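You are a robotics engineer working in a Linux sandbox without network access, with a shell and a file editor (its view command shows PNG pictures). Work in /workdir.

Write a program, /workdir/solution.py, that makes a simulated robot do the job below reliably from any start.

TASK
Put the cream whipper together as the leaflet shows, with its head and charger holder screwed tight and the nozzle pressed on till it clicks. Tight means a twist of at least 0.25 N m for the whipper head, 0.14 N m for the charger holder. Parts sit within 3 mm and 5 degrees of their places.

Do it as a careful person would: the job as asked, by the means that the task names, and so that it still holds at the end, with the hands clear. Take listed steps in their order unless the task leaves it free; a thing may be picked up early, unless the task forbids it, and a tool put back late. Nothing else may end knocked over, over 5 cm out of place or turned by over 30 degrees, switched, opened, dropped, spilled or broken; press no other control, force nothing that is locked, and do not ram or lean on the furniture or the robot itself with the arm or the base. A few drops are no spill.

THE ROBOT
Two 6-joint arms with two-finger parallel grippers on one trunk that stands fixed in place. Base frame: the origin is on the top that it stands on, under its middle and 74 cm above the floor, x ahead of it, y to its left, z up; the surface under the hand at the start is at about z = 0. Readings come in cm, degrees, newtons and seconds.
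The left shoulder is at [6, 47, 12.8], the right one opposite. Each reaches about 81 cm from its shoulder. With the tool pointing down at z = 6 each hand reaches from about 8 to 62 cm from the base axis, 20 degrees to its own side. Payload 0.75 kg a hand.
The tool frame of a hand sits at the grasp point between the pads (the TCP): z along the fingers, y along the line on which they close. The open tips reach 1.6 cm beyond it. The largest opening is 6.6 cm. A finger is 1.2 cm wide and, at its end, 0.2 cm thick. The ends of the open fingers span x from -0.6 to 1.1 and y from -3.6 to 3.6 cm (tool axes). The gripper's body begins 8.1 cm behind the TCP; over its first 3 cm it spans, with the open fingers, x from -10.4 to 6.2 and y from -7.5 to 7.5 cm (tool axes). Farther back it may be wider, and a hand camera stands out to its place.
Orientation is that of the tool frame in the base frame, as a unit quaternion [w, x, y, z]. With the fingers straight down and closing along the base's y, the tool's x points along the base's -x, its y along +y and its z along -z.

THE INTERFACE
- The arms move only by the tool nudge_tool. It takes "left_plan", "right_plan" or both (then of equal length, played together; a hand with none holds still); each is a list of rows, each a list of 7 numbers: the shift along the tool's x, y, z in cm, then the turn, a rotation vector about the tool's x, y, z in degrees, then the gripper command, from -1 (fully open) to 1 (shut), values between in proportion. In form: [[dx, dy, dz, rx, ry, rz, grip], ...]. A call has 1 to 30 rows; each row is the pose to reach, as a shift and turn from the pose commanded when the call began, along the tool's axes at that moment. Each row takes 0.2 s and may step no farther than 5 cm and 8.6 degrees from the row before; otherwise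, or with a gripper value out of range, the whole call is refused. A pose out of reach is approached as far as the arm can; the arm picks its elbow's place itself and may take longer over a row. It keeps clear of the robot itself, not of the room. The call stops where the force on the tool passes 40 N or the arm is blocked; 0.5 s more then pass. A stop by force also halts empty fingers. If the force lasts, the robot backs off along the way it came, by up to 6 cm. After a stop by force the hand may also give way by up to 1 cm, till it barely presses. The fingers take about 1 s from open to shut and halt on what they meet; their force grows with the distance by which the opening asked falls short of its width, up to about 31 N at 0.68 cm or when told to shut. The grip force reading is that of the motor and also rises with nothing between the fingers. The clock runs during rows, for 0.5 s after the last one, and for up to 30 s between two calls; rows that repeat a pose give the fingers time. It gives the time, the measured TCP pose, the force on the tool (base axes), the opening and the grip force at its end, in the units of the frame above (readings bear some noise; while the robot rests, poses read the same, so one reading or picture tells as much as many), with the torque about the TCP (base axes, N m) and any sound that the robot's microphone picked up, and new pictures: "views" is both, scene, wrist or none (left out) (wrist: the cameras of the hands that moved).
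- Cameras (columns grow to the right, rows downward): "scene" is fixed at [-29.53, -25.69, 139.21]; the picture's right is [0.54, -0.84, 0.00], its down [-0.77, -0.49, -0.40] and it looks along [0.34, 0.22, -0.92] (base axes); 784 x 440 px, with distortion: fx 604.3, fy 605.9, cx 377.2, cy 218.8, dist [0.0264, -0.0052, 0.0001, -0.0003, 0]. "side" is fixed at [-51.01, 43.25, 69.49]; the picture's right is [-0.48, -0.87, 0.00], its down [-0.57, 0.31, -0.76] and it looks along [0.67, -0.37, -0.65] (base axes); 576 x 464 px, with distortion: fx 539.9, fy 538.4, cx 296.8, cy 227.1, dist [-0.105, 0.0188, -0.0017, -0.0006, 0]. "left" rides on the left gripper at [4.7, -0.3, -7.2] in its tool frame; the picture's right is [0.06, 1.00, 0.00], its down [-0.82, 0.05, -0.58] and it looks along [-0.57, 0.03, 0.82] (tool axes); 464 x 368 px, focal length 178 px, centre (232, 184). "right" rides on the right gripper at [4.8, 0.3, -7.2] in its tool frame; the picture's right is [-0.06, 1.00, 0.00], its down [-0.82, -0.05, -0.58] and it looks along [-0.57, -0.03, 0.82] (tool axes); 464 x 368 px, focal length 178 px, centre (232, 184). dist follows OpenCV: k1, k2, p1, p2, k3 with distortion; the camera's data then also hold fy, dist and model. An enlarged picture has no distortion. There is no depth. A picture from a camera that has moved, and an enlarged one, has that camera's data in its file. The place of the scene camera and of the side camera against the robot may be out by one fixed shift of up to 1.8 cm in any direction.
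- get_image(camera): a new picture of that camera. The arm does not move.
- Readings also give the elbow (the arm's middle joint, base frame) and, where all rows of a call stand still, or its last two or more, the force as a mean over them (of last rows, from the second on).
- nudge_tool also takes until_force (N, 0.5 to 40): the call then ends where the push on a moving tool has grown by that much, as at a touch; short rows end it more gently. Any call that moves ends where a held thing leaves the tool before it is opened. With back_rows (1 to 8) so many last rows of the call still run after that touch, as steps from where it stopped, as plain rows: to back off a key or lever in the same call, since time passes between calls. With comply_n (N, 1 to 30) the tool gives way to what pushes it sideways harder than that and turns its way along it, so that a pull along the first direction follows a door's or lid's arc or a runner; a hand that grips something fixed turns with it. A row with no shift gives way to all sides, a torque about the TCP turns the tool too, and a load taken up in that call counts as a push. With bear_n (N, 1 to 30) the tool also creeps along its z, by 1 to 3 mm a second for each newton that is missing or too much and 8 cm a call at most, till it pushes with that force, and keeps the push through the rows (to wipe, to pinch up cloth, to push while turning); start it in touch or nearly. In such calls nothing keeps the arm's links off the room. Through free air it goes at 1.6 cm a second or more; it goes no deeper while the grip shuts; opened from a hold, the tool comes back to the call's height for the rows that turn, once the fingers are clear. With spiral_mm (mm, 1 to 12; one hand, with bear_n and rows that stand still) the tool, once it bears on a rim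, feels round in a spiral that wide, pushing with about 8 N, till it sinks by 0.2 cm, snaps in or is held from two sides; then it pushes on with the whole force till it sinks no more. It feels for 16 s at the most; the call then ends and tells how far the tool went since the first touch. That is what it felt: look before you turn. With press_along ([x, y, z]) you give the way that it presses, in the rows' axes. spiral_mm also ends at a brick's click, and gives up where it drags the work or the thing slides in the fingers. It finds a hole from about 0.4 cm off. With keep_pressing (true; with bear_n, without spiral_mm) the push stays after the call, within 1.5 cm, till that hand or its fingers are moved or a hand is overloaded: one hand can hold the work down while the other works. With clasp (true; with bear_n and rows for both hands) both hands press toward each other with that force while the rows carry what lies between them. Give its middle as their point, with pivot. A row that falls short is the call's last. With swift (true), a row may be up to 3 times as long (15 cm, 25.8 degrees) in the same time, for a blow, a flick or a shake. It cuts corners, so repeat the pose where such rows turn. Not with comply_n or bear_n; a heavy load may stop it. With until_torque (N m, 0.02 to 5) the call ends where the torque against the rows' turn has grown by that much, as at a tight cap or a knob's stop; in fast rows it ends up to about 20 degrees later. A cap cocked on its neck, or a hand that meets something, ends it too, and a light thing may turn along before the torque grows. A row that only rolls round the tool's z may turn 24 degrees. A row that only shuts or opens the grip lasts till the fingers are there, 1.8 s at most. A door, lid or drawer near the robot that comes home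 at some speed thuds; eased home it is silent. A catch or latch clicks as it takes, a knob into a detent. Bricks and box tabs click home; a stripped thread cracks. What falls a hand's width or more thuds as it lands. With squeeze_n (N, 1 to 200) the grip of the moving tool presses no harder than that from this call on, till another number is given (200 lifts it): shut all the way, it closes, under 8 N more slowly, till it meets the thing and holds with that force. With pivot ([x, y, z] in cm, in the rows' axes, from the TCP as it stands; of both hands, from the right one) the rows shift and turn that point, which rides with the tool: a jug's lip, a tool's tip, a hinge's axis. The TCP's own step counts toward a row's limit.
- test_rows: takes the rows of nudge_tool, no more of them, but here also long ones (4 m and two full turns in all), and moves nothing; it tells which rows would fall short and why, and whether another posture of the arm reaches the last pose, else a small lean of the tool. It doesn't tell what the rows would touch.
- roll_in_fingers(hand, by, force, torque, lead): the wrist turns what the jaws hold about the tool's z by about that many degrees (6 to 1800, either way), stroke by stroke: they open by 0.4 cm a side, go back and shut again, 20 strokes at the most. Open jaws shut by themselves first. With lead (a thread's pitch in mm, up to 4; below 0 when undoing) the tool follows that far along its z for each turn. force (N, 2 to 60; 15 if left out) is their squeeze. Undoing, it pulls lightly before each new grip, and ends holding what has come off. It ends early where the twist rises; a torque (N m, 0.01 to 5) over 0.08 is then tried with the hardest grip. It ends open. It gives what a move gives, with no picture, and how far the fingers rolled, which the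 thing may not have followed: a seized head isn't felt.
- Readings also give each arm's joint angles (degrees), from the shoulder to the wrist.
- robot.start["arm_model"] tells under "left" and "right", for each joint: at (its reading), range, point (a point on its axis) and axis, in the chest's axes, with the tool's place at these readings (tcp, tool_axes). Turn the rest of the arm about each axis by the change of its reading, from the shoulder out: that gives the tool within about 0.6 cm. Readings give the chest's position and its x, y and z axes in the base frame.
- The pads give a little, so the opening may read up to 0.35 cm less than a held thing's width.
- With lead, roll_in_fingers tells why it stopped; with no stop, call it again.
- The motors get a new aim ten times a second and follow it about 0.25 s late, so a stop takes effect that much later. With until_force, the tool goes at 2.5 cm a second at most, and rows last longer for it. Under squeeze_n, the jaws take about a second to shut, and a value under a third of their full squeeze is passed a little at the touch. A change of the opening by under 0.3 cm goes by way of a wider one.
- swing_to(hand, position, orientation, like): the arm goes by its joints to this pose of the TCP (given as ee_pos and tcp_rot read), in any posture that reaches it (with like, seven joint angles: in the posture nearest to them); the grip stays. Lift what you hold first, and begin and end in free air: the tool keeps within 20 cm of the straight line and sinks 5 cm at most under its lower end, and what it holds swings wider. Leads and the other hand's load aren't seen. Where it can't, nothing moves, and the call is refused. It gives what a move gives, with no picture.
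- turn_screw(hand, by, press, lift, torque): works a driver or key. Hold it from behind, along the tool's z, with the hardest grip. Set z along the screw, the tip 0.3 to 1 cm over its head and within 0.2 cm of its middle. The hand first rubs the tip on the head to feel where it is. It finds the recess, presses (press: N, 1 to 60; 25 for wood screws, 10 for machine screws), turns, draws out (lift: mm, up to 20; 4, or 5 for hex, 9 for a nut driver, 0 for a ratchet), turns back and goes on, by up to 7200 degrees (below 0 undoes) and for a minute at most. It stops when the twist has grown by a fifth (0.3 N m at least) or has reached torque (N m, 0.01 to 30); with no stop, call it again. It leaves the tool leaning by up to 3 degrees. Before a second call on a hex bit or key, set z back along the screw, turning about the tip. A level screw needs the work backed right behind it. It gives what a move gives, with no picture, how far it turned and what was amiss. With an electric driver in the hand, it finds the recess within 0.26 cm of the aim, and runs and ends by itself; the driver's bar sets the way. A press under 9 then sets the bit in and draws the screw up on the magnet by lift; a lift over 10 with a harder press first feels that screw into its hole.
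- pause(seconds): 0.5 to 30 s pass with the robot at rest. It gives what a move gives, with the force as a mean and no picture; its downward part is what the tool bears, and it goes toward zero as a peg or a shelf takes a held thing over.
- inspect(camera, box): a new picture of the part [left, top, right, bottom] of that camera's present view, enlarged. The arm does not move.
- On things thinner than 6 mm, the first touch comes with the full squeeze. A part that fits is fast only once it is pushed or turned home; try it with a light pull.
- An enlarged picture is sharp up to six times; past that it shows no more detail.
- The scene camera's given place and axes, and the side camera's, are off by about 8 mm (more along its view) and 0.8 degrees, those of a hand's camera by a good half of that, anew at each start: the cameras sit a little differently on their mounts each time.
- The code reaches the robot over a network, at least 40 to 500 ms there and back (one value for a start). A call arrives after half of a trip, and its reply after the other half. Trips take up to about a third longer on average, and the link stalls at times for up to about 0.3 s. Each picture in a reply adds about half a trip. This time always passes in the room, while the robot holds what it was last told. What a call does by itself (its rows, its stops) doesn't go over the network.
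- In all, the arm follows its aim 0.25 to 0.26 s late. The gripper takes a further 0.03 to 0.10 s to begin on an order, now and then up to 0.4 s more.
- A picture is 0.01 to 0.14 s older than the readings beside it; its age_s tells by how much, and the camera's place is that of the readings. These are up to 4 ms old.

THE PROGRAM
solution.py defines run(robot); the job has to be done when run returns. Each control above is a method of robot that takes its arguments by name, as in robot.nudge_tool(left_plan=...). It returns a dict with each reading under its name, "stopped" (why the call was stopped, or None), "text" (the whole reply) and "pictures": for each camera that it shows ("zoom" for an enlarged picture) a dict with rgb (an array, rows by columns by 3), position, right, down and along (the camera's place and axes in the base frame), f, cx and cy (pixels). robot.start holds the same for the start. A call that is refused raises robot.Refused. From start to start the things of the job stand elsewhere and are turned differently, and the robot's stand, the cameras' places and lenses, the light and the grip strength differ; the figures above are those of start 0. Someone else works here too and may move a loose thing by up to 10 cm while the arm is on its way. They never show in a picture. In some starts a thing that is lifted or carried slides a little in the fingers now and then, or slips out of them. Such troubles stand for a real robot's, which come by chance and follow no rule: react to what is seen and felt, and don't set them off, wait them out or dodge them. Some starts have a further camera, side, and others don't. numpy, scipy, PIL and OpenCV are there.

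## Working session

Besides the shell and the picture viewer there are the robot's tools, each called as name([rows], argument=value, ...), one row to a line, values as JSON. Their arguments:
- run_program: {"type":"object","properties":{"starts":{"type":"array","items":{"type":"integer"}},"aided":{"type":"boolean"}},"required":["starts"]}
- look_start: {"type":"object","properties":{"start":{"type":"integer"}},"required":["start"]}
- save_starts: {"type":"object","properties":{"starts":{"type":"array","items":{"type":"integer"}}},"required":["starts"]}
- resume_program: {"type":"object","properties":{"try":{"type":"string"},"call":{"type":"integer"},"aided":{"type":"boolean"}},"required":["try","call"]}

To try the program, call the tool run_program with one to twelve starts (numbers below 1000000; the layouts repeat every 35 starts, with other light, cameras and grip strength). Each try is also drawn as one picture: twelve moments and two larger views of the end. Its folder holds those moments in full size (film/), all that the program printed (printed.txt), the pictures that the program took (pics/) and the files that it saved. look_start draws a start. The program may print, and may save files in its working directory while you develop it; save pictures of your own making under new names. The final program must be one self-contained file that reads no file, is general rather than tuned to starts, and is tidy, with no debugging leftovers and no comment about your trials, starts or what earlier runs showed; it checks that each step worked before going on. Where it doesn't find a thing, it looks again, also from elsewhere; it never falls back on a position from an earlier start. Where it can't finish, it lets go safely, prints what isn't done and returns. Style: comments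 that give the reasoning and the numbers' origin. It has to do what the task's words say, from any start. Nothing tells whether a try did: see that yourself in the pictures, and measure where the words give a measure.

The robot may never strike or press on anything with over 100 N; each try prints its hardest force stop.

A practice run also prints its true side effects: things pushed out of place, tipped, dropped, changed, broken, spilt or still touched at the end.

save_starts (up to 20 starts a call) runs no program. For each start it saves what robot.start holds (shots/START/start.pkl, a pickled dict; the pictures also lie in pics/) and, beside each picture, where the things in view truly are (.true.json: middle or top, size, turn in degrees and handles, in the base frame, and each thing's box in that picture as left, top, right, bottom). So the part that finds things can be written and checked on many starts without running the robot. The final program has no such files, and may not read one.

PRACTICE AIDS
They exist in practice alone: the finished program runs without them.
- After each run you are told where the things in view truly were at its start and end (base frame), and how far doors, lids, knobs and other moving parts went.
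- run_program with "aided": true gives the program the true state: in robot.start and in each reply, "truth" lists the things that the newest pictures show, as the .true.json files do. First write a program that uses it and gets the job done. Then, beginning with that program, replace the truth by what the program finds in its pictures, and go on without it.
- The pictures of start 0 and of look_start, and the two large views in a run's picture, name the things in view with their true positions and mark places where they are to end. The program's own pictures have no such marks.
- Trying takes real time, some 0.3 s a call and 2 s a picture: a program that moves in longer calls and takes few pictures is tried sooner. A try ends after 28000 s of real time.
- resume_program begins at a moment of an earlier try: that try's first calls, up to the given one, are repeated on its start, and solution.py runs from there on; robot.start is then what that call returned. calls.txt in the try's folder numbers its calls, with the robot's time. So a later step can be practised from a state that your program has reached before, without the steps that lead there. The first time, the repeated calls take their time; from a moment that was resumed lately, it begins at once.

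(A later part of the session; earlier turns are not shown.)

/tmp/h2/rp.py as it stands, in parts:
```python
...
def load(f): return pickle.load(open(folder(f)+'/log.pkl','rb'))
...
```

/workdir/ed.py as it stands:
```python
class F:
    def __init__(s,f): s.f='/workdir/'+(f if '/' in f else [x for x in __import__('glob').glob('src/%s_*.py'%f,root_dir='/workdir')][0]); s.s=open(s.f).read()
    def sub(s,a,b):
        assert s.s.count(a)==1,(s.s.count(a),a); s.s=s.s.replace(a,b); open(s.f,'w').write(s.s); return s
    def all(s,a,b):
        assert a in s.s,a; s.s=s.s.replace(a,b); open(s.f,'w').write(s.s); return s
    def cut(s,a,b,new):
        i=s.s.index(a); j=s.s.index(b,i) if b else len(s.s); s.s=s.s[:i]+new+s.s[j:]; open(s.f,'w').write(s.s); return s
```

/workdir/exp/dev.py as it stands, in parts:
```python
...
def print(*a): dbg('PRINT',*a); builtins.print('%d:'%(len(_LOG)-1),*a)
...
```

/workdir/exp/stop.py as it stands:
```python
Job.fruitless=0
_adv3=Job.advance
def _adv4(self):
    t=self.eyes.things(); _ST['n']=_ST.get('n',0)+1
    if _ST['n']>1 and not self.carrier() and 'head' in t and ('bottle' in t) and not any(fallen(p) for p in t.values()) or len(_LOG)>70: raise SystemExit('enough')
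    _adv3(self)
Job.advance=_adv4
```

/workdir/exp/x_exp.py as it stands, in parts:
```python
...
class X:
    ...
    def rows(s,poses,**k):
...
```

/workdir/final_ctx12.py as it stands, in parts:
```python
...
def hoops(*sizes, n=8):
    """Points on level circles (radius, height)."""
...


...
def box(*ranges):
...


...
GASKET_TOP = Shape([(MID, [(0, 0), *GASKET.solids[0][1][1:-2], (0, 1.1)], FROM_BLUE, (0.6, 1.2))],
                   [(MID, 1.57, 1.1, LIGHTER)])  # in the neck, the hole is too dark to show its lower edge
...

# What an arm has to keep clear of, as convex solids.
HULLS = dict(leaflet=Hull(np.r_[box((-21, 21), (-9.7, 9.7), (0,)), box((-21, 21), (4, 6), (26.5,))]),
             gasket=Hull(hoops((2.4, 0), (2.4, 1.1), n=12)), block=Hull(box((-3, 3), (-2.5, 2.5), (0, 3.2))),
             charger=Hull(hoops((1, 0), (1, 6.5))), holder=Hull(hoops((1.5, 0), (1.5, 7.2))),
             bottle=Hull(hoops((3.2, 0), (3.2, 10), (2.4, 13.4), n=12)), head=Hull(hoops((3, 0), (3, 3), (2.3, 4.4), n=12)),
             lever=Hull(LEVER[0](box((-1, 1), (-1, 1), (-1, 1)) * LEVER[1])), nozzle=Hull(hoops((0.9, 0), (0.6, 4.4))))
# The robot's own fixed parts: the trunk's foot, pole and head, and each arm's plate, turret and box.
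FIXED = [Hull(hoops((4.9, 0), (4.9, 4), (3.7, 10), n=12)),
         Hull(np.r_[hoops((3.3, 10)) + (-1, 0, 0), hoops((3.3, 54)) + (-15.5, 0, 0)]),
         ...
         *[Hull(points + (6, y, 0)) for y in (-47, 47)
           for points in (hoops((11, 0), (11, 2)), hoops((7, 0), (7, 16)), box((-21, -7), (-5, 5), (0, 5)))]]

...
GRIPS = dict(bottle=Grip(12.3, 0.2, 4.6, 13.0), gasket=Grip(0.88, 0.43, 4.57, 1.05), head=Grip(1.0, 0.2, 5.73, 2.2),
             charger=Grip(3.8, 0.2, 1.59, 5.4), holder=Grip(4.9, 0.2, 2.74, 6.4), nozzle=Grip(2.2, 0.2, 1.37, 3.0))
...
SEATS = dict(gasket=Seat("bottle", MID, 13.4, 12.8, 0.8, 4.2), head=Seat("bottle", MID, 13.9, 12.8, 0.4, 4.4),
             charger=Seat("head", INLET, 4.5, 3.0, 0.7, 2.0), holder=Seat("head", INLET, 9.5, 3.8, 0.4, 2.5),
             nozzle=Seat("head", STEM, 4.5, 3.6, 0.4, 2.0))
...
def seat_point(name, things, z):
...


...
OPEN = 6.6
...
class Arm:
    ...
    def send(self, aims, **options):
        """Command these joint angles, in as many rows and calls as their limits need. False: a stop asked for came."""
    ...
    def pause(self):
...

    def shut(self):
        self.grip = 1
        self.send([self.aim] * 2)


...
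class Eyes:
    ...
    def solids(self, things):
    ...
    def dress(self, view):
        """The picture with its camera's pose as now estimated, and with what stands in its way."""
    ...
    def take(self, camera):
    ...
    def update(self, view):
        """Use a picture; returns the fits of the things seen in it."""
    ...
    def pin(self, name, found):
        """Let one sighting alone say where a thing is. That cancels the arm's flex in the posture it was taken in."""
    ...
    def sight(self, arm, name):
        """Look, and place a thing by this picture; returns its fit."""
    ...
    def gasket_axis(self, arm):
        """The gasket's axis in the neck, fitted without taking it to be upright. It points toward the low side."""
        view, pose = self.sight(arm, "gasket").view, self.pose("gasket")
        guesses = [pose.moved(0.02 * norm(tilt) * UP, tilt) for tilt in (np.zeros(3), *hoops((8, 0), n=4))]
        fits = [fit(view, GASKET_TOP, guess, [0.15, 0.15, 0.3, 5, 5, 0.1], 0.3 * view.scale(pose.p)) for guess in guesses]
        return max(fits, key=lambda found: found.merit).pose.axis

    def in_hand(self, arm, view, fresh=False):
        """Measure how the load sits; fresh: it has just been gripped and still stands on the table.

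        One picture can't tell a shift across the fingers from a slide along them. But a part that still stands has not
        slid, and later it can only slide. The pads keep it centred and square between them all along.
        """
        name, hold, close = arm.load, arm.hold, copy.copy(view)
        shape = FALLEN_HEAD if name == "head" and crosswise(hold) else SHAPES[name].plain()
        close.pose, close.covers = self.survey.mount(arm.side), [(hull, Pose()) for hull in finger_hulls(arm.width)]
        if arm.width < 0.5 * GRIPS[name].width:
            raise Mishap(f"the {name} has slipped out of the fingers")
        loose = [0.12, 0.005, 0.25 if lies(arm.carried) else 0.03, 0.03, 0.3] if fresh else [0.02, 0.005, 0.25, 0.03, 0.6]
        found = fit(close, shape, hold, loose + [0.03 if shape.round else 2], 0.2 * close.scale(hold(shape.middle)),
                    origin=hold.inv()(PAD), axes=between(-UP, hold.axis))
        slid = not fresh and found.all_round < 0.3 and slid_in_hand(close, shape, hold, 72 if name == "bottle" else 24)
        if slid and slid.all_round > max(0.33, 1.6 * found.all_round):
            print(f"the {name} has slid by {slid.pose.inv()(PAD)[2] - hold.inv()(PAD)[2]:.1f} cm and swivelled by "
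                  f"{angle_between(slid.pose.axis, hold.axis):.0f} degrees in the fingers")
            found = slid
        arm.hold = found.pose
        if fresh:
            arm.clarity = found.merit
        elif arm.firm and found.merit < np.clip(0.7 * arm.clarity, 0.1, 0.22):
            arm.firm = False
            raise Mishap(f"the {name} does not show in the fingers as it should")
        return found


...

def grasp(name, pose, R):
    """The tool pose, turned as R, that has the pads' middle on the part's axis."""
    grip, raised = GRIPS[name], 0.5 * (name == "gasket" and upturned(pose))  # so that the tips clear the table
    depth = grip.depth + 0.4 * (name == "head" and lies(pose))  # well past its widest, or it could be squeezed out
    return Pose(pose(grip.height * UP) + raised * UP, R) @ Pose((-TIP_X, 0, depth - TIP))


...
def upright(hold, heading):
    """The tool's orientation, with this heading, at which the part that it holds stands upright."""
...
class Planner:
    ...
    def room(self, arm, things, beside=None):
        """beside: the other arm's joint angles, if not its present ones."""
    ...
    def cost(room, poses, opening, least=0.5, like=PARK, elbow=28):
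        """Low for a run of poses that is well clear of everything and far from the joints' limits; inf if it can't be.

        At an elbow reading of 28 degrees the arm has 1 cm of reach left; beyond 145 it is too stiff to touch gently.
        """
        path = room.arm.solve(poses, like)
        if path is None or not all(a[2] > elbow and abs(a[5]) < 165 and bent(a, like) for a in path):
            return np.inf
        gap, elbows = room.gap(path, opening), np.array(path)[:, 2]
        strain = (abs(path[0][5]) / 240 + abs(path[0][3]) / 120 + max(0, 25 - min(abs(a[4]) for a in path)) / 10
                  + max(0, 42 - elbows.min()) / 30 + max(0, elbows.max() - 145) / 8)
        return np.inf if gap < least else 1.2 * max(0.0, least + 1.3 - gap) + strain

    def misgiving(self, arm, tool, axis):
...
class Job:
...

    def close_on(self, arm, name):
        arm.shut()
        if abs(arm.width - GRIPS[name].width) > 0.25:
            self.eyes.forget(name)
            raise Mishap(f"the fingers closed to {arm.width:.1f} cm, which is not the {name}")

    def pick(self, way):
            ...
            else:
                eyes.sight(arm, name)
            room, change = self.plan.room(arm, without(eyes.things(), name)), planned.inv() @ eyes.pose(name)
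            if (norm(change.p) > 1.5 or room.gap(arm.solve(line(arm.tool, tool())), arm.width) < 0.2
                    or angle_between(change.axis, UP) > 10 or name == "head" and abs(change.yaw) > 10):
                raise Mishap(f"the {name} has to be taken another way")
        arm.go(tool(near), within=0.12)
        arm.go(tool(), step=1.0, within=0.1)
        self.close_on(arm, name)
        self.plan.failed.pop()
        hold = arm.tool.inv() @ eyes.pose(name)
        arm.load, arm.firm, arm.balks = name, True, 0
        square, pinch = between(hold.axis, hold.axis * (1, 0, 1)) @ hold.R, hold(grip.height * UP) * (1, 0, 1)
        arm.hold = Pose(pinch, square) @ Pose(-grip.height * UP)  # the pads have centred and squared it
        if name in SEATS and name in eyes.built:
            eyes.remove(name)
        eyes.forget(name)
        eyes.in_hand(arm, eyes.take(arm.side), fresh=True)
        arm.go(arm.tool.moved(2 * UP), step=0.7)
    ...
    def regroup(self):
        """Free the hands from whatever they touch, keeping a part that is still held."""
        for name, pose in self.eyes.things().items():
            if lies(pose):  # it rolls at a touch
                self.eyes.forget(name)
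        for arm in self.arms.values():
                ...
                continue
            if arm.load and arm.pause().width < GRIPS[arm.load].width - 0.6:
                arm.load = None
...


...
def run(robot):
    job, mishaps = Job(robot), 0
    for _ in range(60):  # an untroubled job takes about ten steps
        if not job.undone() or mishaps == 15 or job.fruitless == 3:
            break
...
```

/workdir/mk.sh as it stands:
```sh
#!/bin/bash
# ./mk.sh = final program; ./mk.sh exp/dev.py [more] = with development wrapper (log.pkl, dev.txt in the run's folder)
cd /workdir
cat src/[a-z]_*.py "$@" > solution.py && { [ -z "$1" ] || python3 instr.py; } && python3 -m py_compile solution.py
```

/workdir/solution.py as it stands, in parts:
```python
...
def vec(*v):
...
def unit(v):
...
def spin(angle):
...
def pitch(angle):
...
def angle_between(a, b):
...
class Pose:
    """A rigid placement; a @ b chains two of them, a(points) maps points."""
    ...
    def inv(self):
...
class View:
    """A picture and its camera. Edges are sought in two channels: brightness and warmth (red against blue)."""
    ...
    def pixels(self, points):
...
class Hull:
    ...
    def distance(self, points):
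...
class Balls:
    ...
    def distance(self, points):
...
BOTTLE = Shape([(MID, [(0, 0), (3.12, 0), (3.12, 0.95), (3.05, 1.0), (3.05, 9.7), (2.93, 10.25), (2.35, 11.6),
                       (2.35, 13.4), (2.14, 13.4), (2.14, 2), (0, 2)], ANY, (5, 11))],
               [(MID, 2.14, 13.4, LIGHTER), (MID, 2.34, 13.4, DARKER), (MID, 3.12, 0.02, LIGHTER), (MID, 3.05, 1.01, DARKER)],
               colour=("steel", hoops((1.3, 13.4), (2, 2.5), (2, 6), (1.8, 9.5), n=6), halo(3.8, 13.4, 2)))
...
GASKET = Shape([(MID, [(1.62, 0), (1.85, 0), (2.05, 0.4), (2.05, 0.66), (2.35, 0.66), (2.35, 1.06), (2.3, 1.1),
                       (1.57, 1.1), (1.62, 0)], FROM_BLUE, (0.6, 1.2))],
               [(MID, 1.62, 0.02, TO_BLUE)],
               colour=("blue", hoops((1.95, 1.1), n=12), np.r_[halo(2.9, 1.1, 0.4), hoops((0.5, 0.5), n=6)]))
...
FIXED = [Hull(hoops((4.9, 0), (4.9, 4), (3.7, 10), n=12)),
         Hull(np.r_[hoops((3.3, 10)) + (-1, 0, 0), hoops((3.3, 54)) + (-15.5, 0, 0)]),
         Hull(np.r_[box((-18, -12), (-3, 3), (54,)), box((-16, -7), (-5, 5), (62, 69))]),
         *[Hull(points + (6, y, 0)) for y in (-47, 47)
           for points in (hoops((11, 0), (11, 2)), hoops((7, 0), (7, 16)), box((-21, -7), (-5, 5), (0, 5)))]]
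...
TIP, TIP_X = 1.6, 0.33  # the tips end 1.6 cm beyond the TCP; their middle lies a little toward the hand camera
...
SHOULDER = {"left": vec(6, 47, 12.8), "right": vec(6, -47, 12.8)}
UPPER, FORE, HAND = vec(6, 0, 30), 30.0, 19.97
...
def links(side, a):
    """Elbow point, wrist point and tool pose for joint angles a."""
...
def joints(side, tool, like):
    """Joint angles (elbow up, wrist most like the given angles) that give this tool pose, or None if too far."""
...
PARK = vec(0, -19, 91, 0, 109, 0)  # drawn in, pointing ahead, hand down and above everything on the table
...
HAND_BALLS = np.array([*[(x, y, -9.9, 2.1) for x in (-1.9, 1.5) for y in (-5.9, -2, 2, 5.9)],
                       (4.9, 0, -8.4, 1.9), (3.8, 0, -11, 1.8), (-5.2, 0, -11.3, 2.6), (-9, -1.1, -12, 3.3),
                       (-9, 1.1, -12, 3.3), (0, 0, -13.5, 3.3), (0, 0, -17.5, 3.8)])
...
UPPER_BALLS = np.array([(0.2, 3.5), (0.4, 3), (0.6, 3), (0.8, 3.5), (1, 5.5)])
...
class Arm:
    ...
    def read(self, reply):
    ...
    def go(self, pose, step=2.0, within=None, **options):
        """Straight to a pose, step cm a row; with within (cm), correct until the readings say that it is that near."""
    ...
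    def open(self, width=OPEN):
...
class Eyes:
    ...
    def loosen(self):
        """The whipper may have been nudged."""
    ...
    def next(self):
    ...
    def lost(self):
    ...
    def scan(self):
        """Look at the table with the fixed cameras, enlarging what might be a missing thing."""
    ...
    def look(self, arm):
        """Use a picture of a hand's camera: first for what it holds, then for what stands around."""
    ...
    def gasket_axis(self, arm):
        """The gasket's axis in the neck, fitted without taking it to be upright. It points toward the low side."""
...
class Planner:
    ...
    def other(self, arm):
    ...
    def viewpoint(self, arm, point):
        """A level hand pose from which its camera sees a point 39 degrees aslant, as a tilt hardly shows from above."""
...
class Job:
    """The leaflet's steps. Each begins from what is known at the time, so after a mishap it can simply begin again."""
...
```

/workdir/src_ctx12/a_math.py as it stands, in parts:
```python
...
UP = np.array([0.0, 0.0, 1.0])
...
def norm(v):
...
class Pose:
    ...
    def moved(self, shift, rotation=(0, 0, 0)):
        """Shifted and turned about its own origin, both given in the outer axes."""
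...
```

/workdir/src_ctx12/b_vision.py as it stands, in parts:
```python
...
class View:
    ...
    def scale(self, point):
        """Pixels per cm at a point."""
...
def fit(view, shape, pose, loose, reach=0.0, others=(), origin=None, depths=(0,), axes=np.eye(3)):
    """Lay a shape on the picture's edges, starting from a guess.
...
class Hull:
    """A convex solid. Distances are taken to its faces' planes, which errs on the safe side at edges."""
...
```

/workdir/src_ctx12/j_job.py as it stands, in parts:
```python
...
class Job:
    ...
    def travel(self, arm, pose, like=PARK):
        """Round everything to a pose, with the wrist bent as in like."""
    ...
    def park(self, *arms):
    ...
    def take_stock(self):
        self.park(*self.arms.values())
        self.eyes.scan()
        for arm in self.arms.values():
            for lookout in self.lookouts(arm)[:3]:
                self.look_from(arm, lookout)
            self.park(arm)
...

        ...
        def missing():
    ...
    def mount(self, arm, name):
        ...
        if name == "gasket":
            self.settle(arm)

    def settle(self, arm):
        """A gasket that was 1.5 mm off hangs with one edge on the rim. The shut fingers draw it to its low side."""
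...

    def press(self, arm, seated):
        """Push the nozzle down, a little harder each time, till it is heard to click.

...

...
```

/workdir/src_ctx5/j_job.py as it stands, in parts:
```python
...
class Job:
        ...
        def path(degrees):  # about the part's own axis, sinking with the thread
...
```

```bash
cd /workdir && cat > t81.py <<'E'
import pickle,glob,json,numpy as np
from solution import *
np.set_printoptions(precision=1,suppress=True,linewidth=150)
for d,i in (('024_start5',96),('030_start0',103),('035_start52',116),('041_start74',163),('043_start112',129)):
    L=pickle.load(open('runs/'+d+'/log.pkl','rb')); r=L[i][2]; h='left' if 'left hand' in r['stopped'] else 'right'
    b=next(L[j][2] for j in range(i-1,-1,-1) if 'time' in L[j][2]); t=[t for t in b['truth'] if 'head' in t['name']][0]
    w,x,y,z=b[h+'_tcp_rot']; R=Rotation.from_quat([x,y,z,w]).as_matrix()
    print(d,'inlet in tool',R.T@spin(t['yaw'])[:,0],'lever',R.T@spin(t['yaw'])[:,1],'tilt',t['tilt'],b[h+'_gripper_width'],b[h+'_finger_force'])
def cam(f):
    j=json.load(open(f)); return j
j=cam('runs/046_start34/pics/000_right.json'); print(j)
E
python3 t81.py; cat src/d_kin.py; sed -n '150,290p' runs/046_start34/calls.txt | awk '{printf "%s:%s:%s ", $1,$2,substr($4,1,5)}'
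```

```text
024_start5 inlet in tool [ 0.4 -0.9 -0.1] lever [-0.9 -0.5  0.2] tilt 10 5.68 21.1
030_start0 inlet in tool [ 0.7 -0.7  0. ] lever [-0.7 -0.7  0. ] tilt 0 5.73 30.8
035_start52 inlet in tool [-0. -1.  0.] lever [-1.  0.  0.] tilt 0 5.71 32.4
041_start74 inlet in tool [-0. -1. -0.] lever [-1.  0. -0.] tilt 90 5.65 27.7
043_start112 inlet in tool [-0.3  1.   0. ] lever [1.  0.3 0.1] tilt 1 5.7 32.5
{'position': [24.57, -19.38, 35.2], 'right': [0.0559, 0.9984, -0.011], 'down': [0.8226, -0.0398, 0.5672], 'along': [0.5659, -0.0407, -0.8235], 'f': 178.5, 'cx': 232.0, 'cy': 184.0, 'age_s': 0.04}


# ---------------------------------------------------------------- arm geometry

# Lengths and joint ranges as in robot.start["arm_model"]. Angles here are: waist, shoulder, elbow, forearm roll,
# wrist pitch, wrist roll, all right-handed (the left arm's readings mirror the three rolls).
SHOULDER = {"left": vec(6, 47, 12.8), "right": vec(6, -47, 12.8)}
UPPER, FORE, HAND = vec(6, 0, 30), 30.0, 19.97
LOWEST, HIGHEST = vec(-175, -104, 2, -175, -105, -175), vec(175, 70, 178, 175, 126, 175)


def links(side, a):
    """Elbow point, wrist point and tool pose for joint angles a."""
    R = spin(a[0]) @ pitch(a[1])
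    elbow = SHOULDER[side] + R @ UPPER
    R = R @ pitch(a[2])
    wrist = elbow + FORE * R[:, 2]
    R = R @ spin(a[3]) @ pitch(a[4]) @ spin(a[5])
    return elbow, wrist, Pose(wrist + HAND * R[:, 2], R)


def joints(side, tool, like):
    """Joint angles (elbow up, wrist most like the given angles) that give this tool pose, or None if too far."""
    w = tool.p - HAND * tool.axis - SHOULDER[side]
    d, upper = norm(w), norm(UPPER)
    if not 8 < d < upper + FORE - 0.01:
        return None
    sight = np.degrees(np.arctan2(np.hypot(w[0], w[1]), w[2]))
    arm = sight - np.degrees(np.arccos((d * d + upper ** 2 - FORE ** 2) / (2 * d * upper)))
    fore = sight + np.degrees(np.arccos((d * d + FORE ** 2 - upper ** 2) / (2 * d * FORE)))
    shoulder = arm - bearing(UPPER[::-2])
    M = (spin(bearing(w)) @ pitch(fore)).T @ tool.R
    bend = np.degrees(np.arccos(np.clip(M[2, 2], -1, 1)))
    twist = bearing(M[:, 2])
    last = bearing(((spin(twist) @ pitch(bend)).T @ M)[:, 0])
    wrists = [like[3:] + wrap(vec(*wrist) - like[3:]) for wrist in ((twist, bend, last), (twist + 180, -bend, last + 180))]
    wrist = min(wrists, key=lambda v: norm((v - like[3:]) * (1, 2, 0.3)))
    return vec(bearing(w), shoulder, fore - shoulder, *wrist)


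def hinges(side, a):
    """A point on each joint's axis and the axis' direction."""
    elbow, wrist, tool = links(side, a)
    across = spin(a[0])[:, 1]
    fore = unit(wrist - elbow)
    points = [SHOULDER[side], SHOULDER[side], elbow, wrist, wrist, wrist]
    return np.array(points), np.array([UP, across, across, fore, turn(fore * a[3]) @ across, tool.axis])
150:366.6:nudge 151:367.4:nudge 152:368.2:nudge 153:368.3:get_i 154:370.9:nudge 155:371.8:nudge 156:372.6:nudge 157:372.7:get_i 158:374.3:nudge 159:375.1:nudge 160:376.0:nudge 161:376.9:nudge 162:377.8:nudge 163:378.6:nudge 164:389.7:nudge 165:393.3:nudge 166:394.2:nudge 167:395.4:nudge 168:396.2:nudge 169:397.0:nudge 170:397.9:nudge 171:399.3:nudge 172:404.6:nudge 173:405.4:swing 174:406.2:nudge 175:407.1:nudge 176:418.0:nudge 177:423.1:nudge 178:423.9:nudge 179:424.7:nudge 180:424.8:get_i 181:427.2:nudge 182:428.1:nudge 183:428.2:get_i 184:429.5:nudge 185:431.0:nudge 186:431.8:swing 187:432.6:nudge 188:433.4:nudge 189:435.1:nudge 190:444.9:nudge 191:446.9:nudge 192:447.7:nudge 193:448.6:nudge 194:448.7:get_i 195:450.9:nudge 196:451.8:nudge 197:451.9:get_i 198:453.3:nudge 199:454.1:nudge 200:454.9:nudge 201:456.0:nudge 202:456.8:swing 203:457.6:nudge 204:458.4:nudge 205:459.9:nudge 206:470.7:nudge 207:471.6:nudge 208:472.4:nudge 209:472.5:get_i 210:475.0:nudge 211:475.8:nudge 212:475.9:get_i 213:477.5:nudge 214:478.4:nudge 215:479.2:nudge 216:480.0:nudge 217:480.8:swing 218:481.7:nudge 219:482.5:nudge 220:483.9:nudge 221:495.4:nudge 222:497.6:nudge 223:498.5:nudge 224:499.3:nudge 225:499.4:get_i 226:502.3:nudge 227:503.1:nudge 228:503.9:nudge 229:504.1:get_i 230:506.3:nudge 231:508.1:nudge 232:508.9:nudge 233:510.6:nudge 234:510.8:get_i 235:512.2:nudge 236:512.3:get_i 237:515.2:nudge 238:516.0:nudge 239:517.5:nudge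 240:518.9:nudge 241:525.6:nudge 242:530.2:nudge 243:530.4:get_i 244:539.5:nudge 245:543.3:nudge 246:544.3:nudge 247:545.1:nudge 248:545.2:get_i 249:547.4:nudge 250:547.5:get_i 251:548.9:nudge 252:550.5:nudge 253:551.3:nudge 254:552.2:nudge 255:553.9:nudge 256:554.0:get_i 257:555.5:nudge 258:555.6:get_i 259:557.9:nudge 260:564.8:nudge 261:567.8:nudge 262:567.9:get_i 263:569.4:nudge 264:570.2:nudge 265:570.3:get_i 266:572.2:nudge 267:573.1:nudge 268:574.0:nudge 269:574.8:nudge 270:575.6:nudge 271:576.6:nudge 272:577.4:nudge 273:578.2:nudge 274:579.2:nudge 275:580.5:nudge 276:581.7:nudge 277:583.1:nudge 278:584.5:nudge 279:585.6:nudge 280:587.0:nudge 281:587.1:get_i 282:594.4:nudge 283:595.8:nudge 284:596.7:nudge 285:601.1:nudge 286:602.9:swing 287:604.3:nudge 288:611.2:nudge 289:614.0:nudge 290:615.5:nudge 
```

```bash
cd /workdir && cat > t82.py <<'E'
import json,glob,pickle,numpy as np
from solution import *
np.set_printoptions(precision=1,suppress=True,linewidth=150)
def cam(f):
    j=json.load(open(f)); return Pose(vec(*j['position']),np.c_[j['right'],j['down'],j['along']])
M=Pose(vec(4.8,.3,-7.2),Rotation.from_matrix(np.c_[[-.06,1,0],[-.82,-.05,-.58],[-.57,-.03,.82]]).as_matrix())
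def selfgap(side,a):
    elbow,wrist,tool=links(side,a); upper=(spin(a[0])@pitch(a[1]))[:,2]*UPPER[2]
    c=SHOULDER[side]+UPPER_BALLS[:,:1]*upper; hb=tool(HAND_BALLS[:,:3])
    g=(cdist(hb,c)-HAND_BALLS[:,3:]-UPPER_BALLS[:,1]).min()
    t=min((h.distance(hb)-HAND_BALLS[:,3]).min() for h in FIXED[3:])
    return g,t
if __name__=='__main__':
  for n in (144,154,158,169,172,183,187,215,218,230,233,246,249,263,267,272,274):
    T=cam('runs/046_start34/pics/%03d_right.json'%n)@M.inv(); a=joints('right',T,PARK)
    print(n,T.p,T.axis,a,'upper %.1f turret %.1f'%selfgap('right',a))
E
python3 t82.py
```

```text
144 [  1.3 -31.9  17.1] [ 0. -0. -1.] [109.4 -36.  132.9  -1.5  86.7  61.1] upper 11.6 turret 7.6
154 [  4.1 -28.9  17.5] [-0.2 -0.2 -1. ] [ 86.  -24.  125.5   9.1  92.3  36.9] upper 14.8 turret 9.0
158 [  2.1 -30.8   7.2] [-0.2 -0.2 -1. ] [ 91.3 -19.  143.   10.8  69.4  37.4] upper 10.0 turret 4.4
169 [ -3.3 -31.6  17.5] [ 0.3 -0.  -1. ] [134.4 -25.5 126.8 -11.8  91.7 -47.9] upper 13.8 turret 8.5
172 [ -0.6 -31.7   7.3] [ 0.3 -0.  -1. ] [128.5 -20.1 144.  -13.6  69.  -48.5] upper 9.0 turret 3.5
183 [  1.3 -31.8  17.2] [ 0. -0. -1.] [108.1 -36.1 132.6  -0.7  86.6  60. ] upper 11.7 turret 7.8
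187 [  1.2 -31.8   7.2] [ 0. -0. -1.] [108.5 -29.1 148.7  -1.   62.9  60.7] upper 7.9 turret 1.7
215 [ -7.5 -31.6  17.8] [ 0.5 -0.  -0.8] [147.1 -10.8 117.9 -16.7 101.3 145.3] upper 16.5 turret 10.9
218 [ -1.8 -31.7   7.5] [ 0.5 -0.  -0.8] [139.7  -9.3 138.6 -19.9  78.  145.8] upper 10.4 turret 5.6
230 [ -3.3 -31.8  17.2] [ 0.3 -0.  -1. ] [134.4 -25.1 127.1 -11.5  91.7 -47.9] upper 13.6 turret 8.3
233 [ -0.6 -31.8   7.3] [ 0.3 -0.  -1. ] [128.6 -20.9 144.4 -13.3  68.7 -48.1] upper 8.9 turret 3.2
246 [  1.3 -31.9  17.2] [ 0. -0. -1.] [108.1 -36.1 132.6  -0.8  86.7  60.2] upper 11.7 turret 7.8
249 [  1.4 -31.8   7.2] [ 0. -0. -1.] [107.6 -29.4 148.8  -0.8  62.9  59.5] upper 7.9 turret 1.7
263 [  7.1 -25.7  17.7] [-0.4 -0.4 -0.8] [  74.3   -8.1  115.1   13.9  102.2 -154.6] upper 16.0 turret 12.6
267 [  2.7 -30.    7.5] [-0.4 -0.4 -0.8] [  81.1   -7.5  136.7   17.3   79.4 -154.9] upper 10.1 turret 5.7
272 [  0.7 -32.    2.7] [-0.4 -0.4 -0.8] [  85.5   -2.9  144.5   20.7   66.5 -156.1] upper 7.9 turret 4.6
274 [  0.7 -32.2   4.7] [-0.4 -0.4 -0.8] [  85.5   -6.9  143.6   20.    71.5 -154.3] upper 8.1 turret 4.5
```

```bash
cd /workdir && python3 - <<'E'
from ed import F
# 1. head grip
F('f').sub('''    def shut(self):
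        self.grip = 1
        self.send([self.aim] * 2)
''','''    def shut(self, width=0.0):
        self.grip = 1 - 2 * width / OPEN
        self.send([self.aim] * 2)

    @property
    def emptied(self):
        """Whether the fingers stand well inside the load's width, or have got as far as they were asked to."""
        return self.width < max(GRIPS[self.load].width - 0.6, (1 - self.grip) / 2 * OPEN + 0.25)
''')
F('h').sub("        if arm.width < 0.5 * GRIPS[name].width:\n","        if arm.emptied:\n")
F('j').sub("if arm.load and arm.pause().width < GRIPS[arm.load].width - 0.6:","if arm.load and arm.pause().emptied:")
F('j').sub('''    def close_on(self, arm, name):
        arm.shut()
''','''    def close_on(self, arm, name, width=0.0):
        arm.shut(width)
''')
F('j').sub('''        self.close_on(arm, name)
        self.plan.failed.pop()
''','''        # 0.55 cm short gives 25 N. Should the head slide, the fingers then stay wide of its inlet and stem.
        self.close_on(arm, name, (grip.width - 0.55) * (name == "head"))
        self.plan.failed.pop()
''')
# 3. own turret
F('c').sub('''FIXED = [''','''TURRET = hoops((7, 0), (7, 16))
FIXED = [''')
F('c').sub("hoops((11, 0), (11, 2)), hoops((7, 0), (7, 16)), box(","hoops((11, 0), (11, 2)), TURRET, box(")
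F('i').sub('''        return np.inf if gap < least else 1.2 * max(0.0, least + 1.3 - gap) + strain
''','''        return np.inf if gap < least else 1.2 * max(0.0, least + 1.3 - gap) + strain + crowding(room.arm, path[elbows.argmax()])
''')
F('i').sub('''def grasp(name''','''def crowding(arm, angles):
    """A cost for a hand near its own arm's turret. From about 4 cm on, the robot's care for itself halts the rows."""
    balls = links(arm.side, angles)[2](HAND_BALLS[:, :3]) - SHOULDER[arm.side] * (1, 1, 0)
    return max(0.0, 5.5 - (HULLS["turret"].distance(balls) - HAND_BALLS[:, 3]).min()) / 1.2


def grasp(name''')
F('c').sub('''TURRET = hoops((7, 0), (7, 16))
FIXED = [''','''FIXED = [''')
F('c').sub('''# What an arm has to keep clear of, as convex solids.
''','''# What an arm has to keep clear of, as convex solids.
TURRET = hoops((7, 0), (7, 16))
''')
F('c').sub('''nozzle=Hull(hoops((0.9, 0), (0.6, 4.4))))''','''nozzle=Hull(hoops((0.9, 0), (0.6, 4.4))),
             turret=Hull(TURRET))''')
F('z').sub("mishaps == 15","mishaps == 24")
F('z').sub("range(60)","range(70)")
# 2. gasket
F('h').sub('''        """The gasket's axis in the neck, fitted without taking it to be upright. It points toward the low side."""
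        view, pose = self.sight(arm, "gasket").view, self.pose("gasket")
        guesses = [pose.moved(0.02 * norm(tilt) * UP, tilt) for tilt in (np.zeros(3), *hoops((8, 0), n=4))]
        fits = [fit(view, GASKET_TOP, guess, [0.15, 0.15, 0.3, 5, 5, 0.1], 0.3 * view.scale(pose.p)) for guess in guesses]
        return max(fits, key=lambda found: found.merit).pose.axis
''','''        """The gasket's axis in the neck, which points toward its low side; None if it isn't there.

        One that fell there may hang by 20 degrees and 0.6 cm off the middle, and then doesn't pass for a seated one.
        """
        view = self.take(arm.side)
        seated = self.update(view).get("gasket") if "gasket" in self.built else None
        if seated:
            self.pin("gasket", seated)
            pose, loose = self.pose("gasket"), 0.15
            guesses = [pose.moved(0.02 * norm(tilt) * UP, tilt) for tilt in (np.zeros(3), *hoops((8, 0), n=4))]
        else:
            pose, loose = Pose(seat_point("gasket", {"bottle": self.pose("bottle")}, SEATS["gasket"].rest)), 0.3
            guesses = [pose.moved(0.02 * norm(tilt) * UP + 0.03 * np.cross(UP, tilt), tilt) for tilt in hoops((10, 0), (22, 0))]
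        view = self.dress(view)
        found = max((fit(view, GASKET_TOP, guess, [loose, loose, 0.3, 5, 5, 0.1], 2 * loose * view.scale(pose.p))
                     for guess in guesses), key=lambda found: found.merit)
        return found.pose.axis if seated or found.merit > 0.35 else None
''')
E
grep -n "def moved" -A 5 src/a_math.py; grep -n "^def fit" -A 45 src/b_vision.py; grep -n "^class Fit" -A 30 src/b_vision.py
```

```text
87:    def moved(self, shift, rotation=(0, 0, 0)):
88-        """Shifted and turned about its own origin, both given in the outer axes."""
89-        return Pose(self.p + shift, turn(rotation) @ self.R)
90-
91-    @property
92-    def axis(self):
262:def fit(view, shape, pose, loose, reach=0.0, others=(), origin=None, depths=(0,), axes=np.eye(3)):
263-    """Lay a shape on the picture's edges, starting from a guess.
264-
265-    loose: how far the guess may be out (shifts in cm, then turns in degrees about the origin, along the axes).
266-    reach: pixels within which the outline is first sought as a whole, at each of the depths (cm farther away).
267-    """
268-    origin = shape.middle if origin is None else origin
269-    prior = block_diag(axes, axes) @ np.diag(np.asarray(loose, float) ** -2) @ block_diag(axes, axes).T
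270-    outline = Outline(view, shape, pose, others)
271-    if len(outline) < 8:
272-        return Fit(view, shape, pose, outline)
273-    moved, best = np.zeros(6), -1
274-    for depth in depths if reach else ():
275-        away = depth * unit(pose(origin) - view.pose.p)
276-        outline = Outline(view, shape, pose.moved(away), others)
277-        shift, merit = outline.best_shift(reach, 1.5 if view.scale(pose.p) * shape.radius > 15 else 0.8)
278-        if merit > best:
279-            J = outline.sensitivity(pose(origin))[:, :3]
280-            across = np.linalg.solve(J.T @ J + prior[:3, :3] * 10, J.T @ (outline.normal @ shift))
281-            moved[:3], best = away + across, merit
282-    pose = pose.moved(moved[:3])
283-    widest = np.clip(0.17 * view.scale(pose.p), 2.0, 8.0)
284-    for window in np.geomspace(widest, 1.5, 6):
285-        outline = Outline(view, shape, pose, others, spacing=np.clip(view.scale(pose.p) / 8, 1.5, 4))
286-        if len(outline) < 8:
287-            break
288-        gaps, trust = outline.offsets(window)
289-        J = outline.sensitivity(pose(origin))
290-        step = np.zeros(6)
291-        for _ in range(3):
292-            w = trust / (1 + ((gaps - J @ step) / (window / 2)) ** 2) * min(1, 60 / len(gaps)) / (window / 3) ** 2
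293-            step = np.linalg.solve(J.T @ (w[:, None] * J) + prior, J.T @ (w * gaps) - prior @ moved)
294-        moved += step
295-        centre = pose(origin)
296-        pose = Pose(centre + step[:3], turn(step[3:]) @ pose.R) @ Pose(-origin)
297-    return Fit(view, shape, pose, Outline(view, shape, pose, others, spacing=np.clip(view.scale(pose.p) / 8, 1.5, 4)))
298-
299-
300-class Fit:
301-    """A fitted pose; merit is the share of its visible outline that lies on an edge, shown the share that is visible."""
302-
303-    def __init__(self, view, shape, pose, outline):
304-        self.view, self.shape, self.pose, self.outline = view, shape, pose, outline
305-        self.shown, self.merit, self.match = len(outline) / outline.total, 0.0, 0.0
306-        if len(outline) >= 8:
307-            slack = 0.6 + 0.02 * view.scale(pose.p)  # the models are good to about 0.2 mm
300:class Fit:
301-    """A fitted pose; merit is the share of its visible outline that lies on an edge, shown the share that is visible."""
302-
303-    def __init__(self, view, shape, pose, outline):
304-        self.view, self.shape, self.pose, self.outline = view, shape, pose, outline
305-        self.shown, self.merit, self.match = len(outline) / outline.total, 0.0, 0.0
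306-        if len(outline) >= 8:
307-            slack = 0.6 + 0.02 * view.scale(pose.p)  # the models are good to about 0.2 mm
308-            self.gaps, trust = outline.offsets(1.5 * slack)
309-            self.trust = trust / (1 + (self.gaps / slack) ** 4)
310-            self.merit = float(self.trust.mean())
311-
312-    @property
313-    def score(self):
314-        """Joins the outline's merit with the colour's match, which a search sets."""
315-        return self.merit * self.match * min(1, self.shown / 0.6)
316-
317-    @property
318-    def all_round(self):
319-        """Like merit, but low if the top, the sides or the bottom fail: a slim thing's sides fit at any height."""
320-        if not self.merit:
321-            return 0.0
322-        down = self.outline.normal[:, 1]
323-        parts = [max(self.trust[part].mean(), 0.02) if part.any() else 0.3
324-                 for part in (down < -0.6, abs(down) <= 0.6, down > 0.6)]
325-        return float(np.prod(parts) ** (1 / 3))
326-
327-    def evidence(self):
328-        """(S, b): the edges say S @ move = b for a small move of the shape about its middle, in units of the error."""
329-        middle = self.pose(self.shape.middle)
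330-        scale = self.view.scale(middle)
```

```bash
cd /workdir && python3 - <<'E'
from ed import F
F('h').sub('''        seated = self.update(view).get("gasket") if "gasket" in self.built else None
        if seated:
            self.pin("gasket", seated)
''','''        seen = self.update(view)
        seated = "gasket" in seen and "gasket" in self.built
        if seated:
            self.pin("gasket", seen["gasket"])
''')
F('h').sub('''Pose(seat_point("gasket", {"bottle": self.pose("bottle")}, SEATS["gasket"].rest)), 0.3''','''self.pose("bottle").moved(SEATS["gasket"].rest * UP), 0.3''')
s=open('src/j_job.py').read()
a=s.index('    def settle(self, arm):'); b=s.index('    def press(self')
s=s[:a]+'''    def settle(self):
        """A gasket that was 1.5 mm off hangs with one edge on the rim. The shut fingers draw it to its low side."""
        arm, eyes = self.worker, self.eyes
        self.park(self.plan.other(arm))
        for reach in (1.15, 1.3, 1.45, None):  # the hole's radius, less the fingers', and a little more each time
            self.travel(arm, self.plan.viewpoint(arm, eyes.pose("bottle")(13.9 * UP)))
            axis = eyes.gasket_axis(arm)
            if axis is None or angle_between(axis, UP) < 4:  # hanging, it leans by 5 degrees or more
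                return
            print(f"the gasket sits askew by {angle_between(axis, UP):.0f} degrees")
            if reach is None:
                return
            tips = Pose(R=arm.tool.R) @ Pose((-0.28, 0, 0.7 - TIP))
            arm.go(tips.moved(eyes.pose("bottle")(19 * UP)), within=0.3)
            eyes.look(arm)
            inside = tips.moved(eyes.pose("bottle")(13.9 * UP))
            arm.shut()
            arm.go(inside.moved(2.5 * UP), within=0.1)
            for pose in (inside, inside.moved(reach * unit(axis * (1, 1, 0))), inside, inside.moved(2.5 * UP)):
                arm.go(pose, step=0.3, touching=True)
            arm.go(inside.moved(6 * UP))
            arm.open()
            eyes.loosen()

'''+s[b:]
s=s.replace("            self.settle(arm)\n","            self.settle()\n")
s=s.replace('''        self.eyes.scan()
        last = next(''','''        self.eyes.scan()
        if names[0] == "gasket" and self.worker and "bottle" in self.eyes.marks and "gasket" in [*missing(), *self.eyes.built]:
            self.settle()  # it may have fallen onto the neck
        last = next(''')
open('src/j_job.py','w').write(s)
E
./mk.sh && awk 'length>130' solution.py; cat > t83.py <<'E'
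import json,glob,numpy as np
from PIL import Image
from solution import *
np.set_printoptions(precision=2,suppress=True,linewidth=150)
for run,B,ns in (('28',(18.5,-5.6),(68,70,73,76,78,81,83,90,92,94,97)),('34',(17.9,-6.9),(68,71,73,75,78,80,83))):
  for n in ns:
    f=glob.glob('runs/046_start%s/pics/%03d_*.json'%(run,n))[0]; j=json.load(open(f)); j['rgb']=np.array(Image.open(f[:-4]+'png').convert('RGB'))
    v=View(j); v.pose=v.given; v.covers=[]; P=Pose(vec(*B,0))
    if not v.inside(v.pixels(P(13*UP)),30) or (P.p-v.pose.p)@v.pose.axis<3: continue
    b=max((fit(v,BOTTLE,P.moved(vec(x,y,0)),[.8,.8,.8,1,1,1],8) for x in(-1.5,0,1.5) for y in(-1.5,0,1.5)),key=lambda f:f.merit)
    pose=b.pose.moved(12.8*b.pose.axis); loose=.3
    gs=[pose.moved(0.02*norm(t)*UP+0.03*np.cross(UP,t),t) for t in hoops((10,0),(22,0))]
    g=max((fit(v,GASKET_TOP,q,[loose,loose,.3,5,5,.1],2*loose*v.scale(pose.p)) for q in gs),key=lambda f:f.merit)
    print(run,n,'scale %.1f bottle %.2f gasket %.2f'%(v.scale(pose.p),b.merit,g.merit),'tilt %.0f'%angle_between(g.pose.axis,UP),g.pose.axis,g.pose(GASKET.middle)-pose(GASKET.middle))
E
timeout 300 python3 t83.py
```

```text
28 70 scale 7.8 bottle 0.43 gasket 0.77 tilt 30 [-0.11 -0.49  0.86] [-0.31  0.23  0.94]
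28 73 scale 5.6 bottle 0.38 gasket 0.88 tilt 24 [-0.16 -0.38  0.91] [-0.38 -0.27  0.86]
28 76 scale 8.2 bottle 0.31 gasket 0.10 tilt 24 [-0.41 -0.03  0.91] [ 0.06 -0.18  0.48]
28 78 scale 6.7 bottle 0.40 gasket 0.64 tilt 28 [-0.06 -0.47  0.88] [-0.8   0.1   0.96]
28 83 scale 11.7 bottle 0.44 gasket 0.83 tilt 23 [-0.2  -0.33  0.92] [0.04 0.56 0.52]
28 90 scale 5.9 bottle 0.15 gasket 0.02 tilt 12 [0.13 0.17 0.98] [-0.37 -0.48  0.63]
28 92 scale 8.1 bottle 0.24 gasket 0.27 tilt 21 [-0.03 -0.36  0.93] [-0.09  0.41  0.4 ]
28 94 scale 6.3 bottle 0.10 gasket 0.19 tilt 26 [ 0.35 -0.26  0.9 ] [-0.55  1.08 -0.4 ]
28 97 scale 6.3 bottle 0.09 gasket 0.03 tilt 23 [-0.29  0.26  0.92] [-0.42 -0.61  0.3 ]
34 68 scale 7.7 bottle 0.55 gasket 0.18 tilt 20 [-0.34 -0.04  0.94] [-0.02 -0.31 -0.23]
34 73 scale 7.9 bottle 0.39 gasket 0.20 tilt 27 [0.45 0.01 0.89] [-0.48 -0.57 -0.14]
34 75 scale 5.6 bottle 0.53 gasket 0.30 tilt 4 [ 0.03 -0.05  1.  ] [ 0.04 -0.39 -0.22]
34 78 scale 6.8 bottle 0.46 gasket 0.23 tilt 15 [-0.25 -0.06  0.97] [-0.06 -0.67  0.19]
34 80 scale 11.2 bottle 0.81 gasket 0.30 tilt 8 [0.02 0.14 0.99] [-0.03 -0.07 -0.24]
34 83 scale 11.3 bottle 0.87 gasket 0.42 tilt 12 [0.02 0.2  0.98] [ 0.02 -0.04  0.01]
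```

```bash
cd /workdir && python3 - <<'E'
from ed import F
F('h').sub('''if seated or found.merit > 0.35 else None''','''if seated or found.merit > 0.55 else None  # an empty neck scores up to 0.42''')
open('exp/stop.py','w').write('''
_adv3=Job.advance
def _adv4(self):
    if 'head' in self.eyes.built or self.calibrated and 'gasket' in self.eyes.built and 'head' in self.eyes.lost() or self.fruitless: raise SystemExit('enough')
    _adv3(self)
Job.advance=_adv4
''')
E
./mk.sh; awk 'length>130' solution.py; ./mk.sh exp/dev.py exp/stop.py
```

```text
(no output)
```

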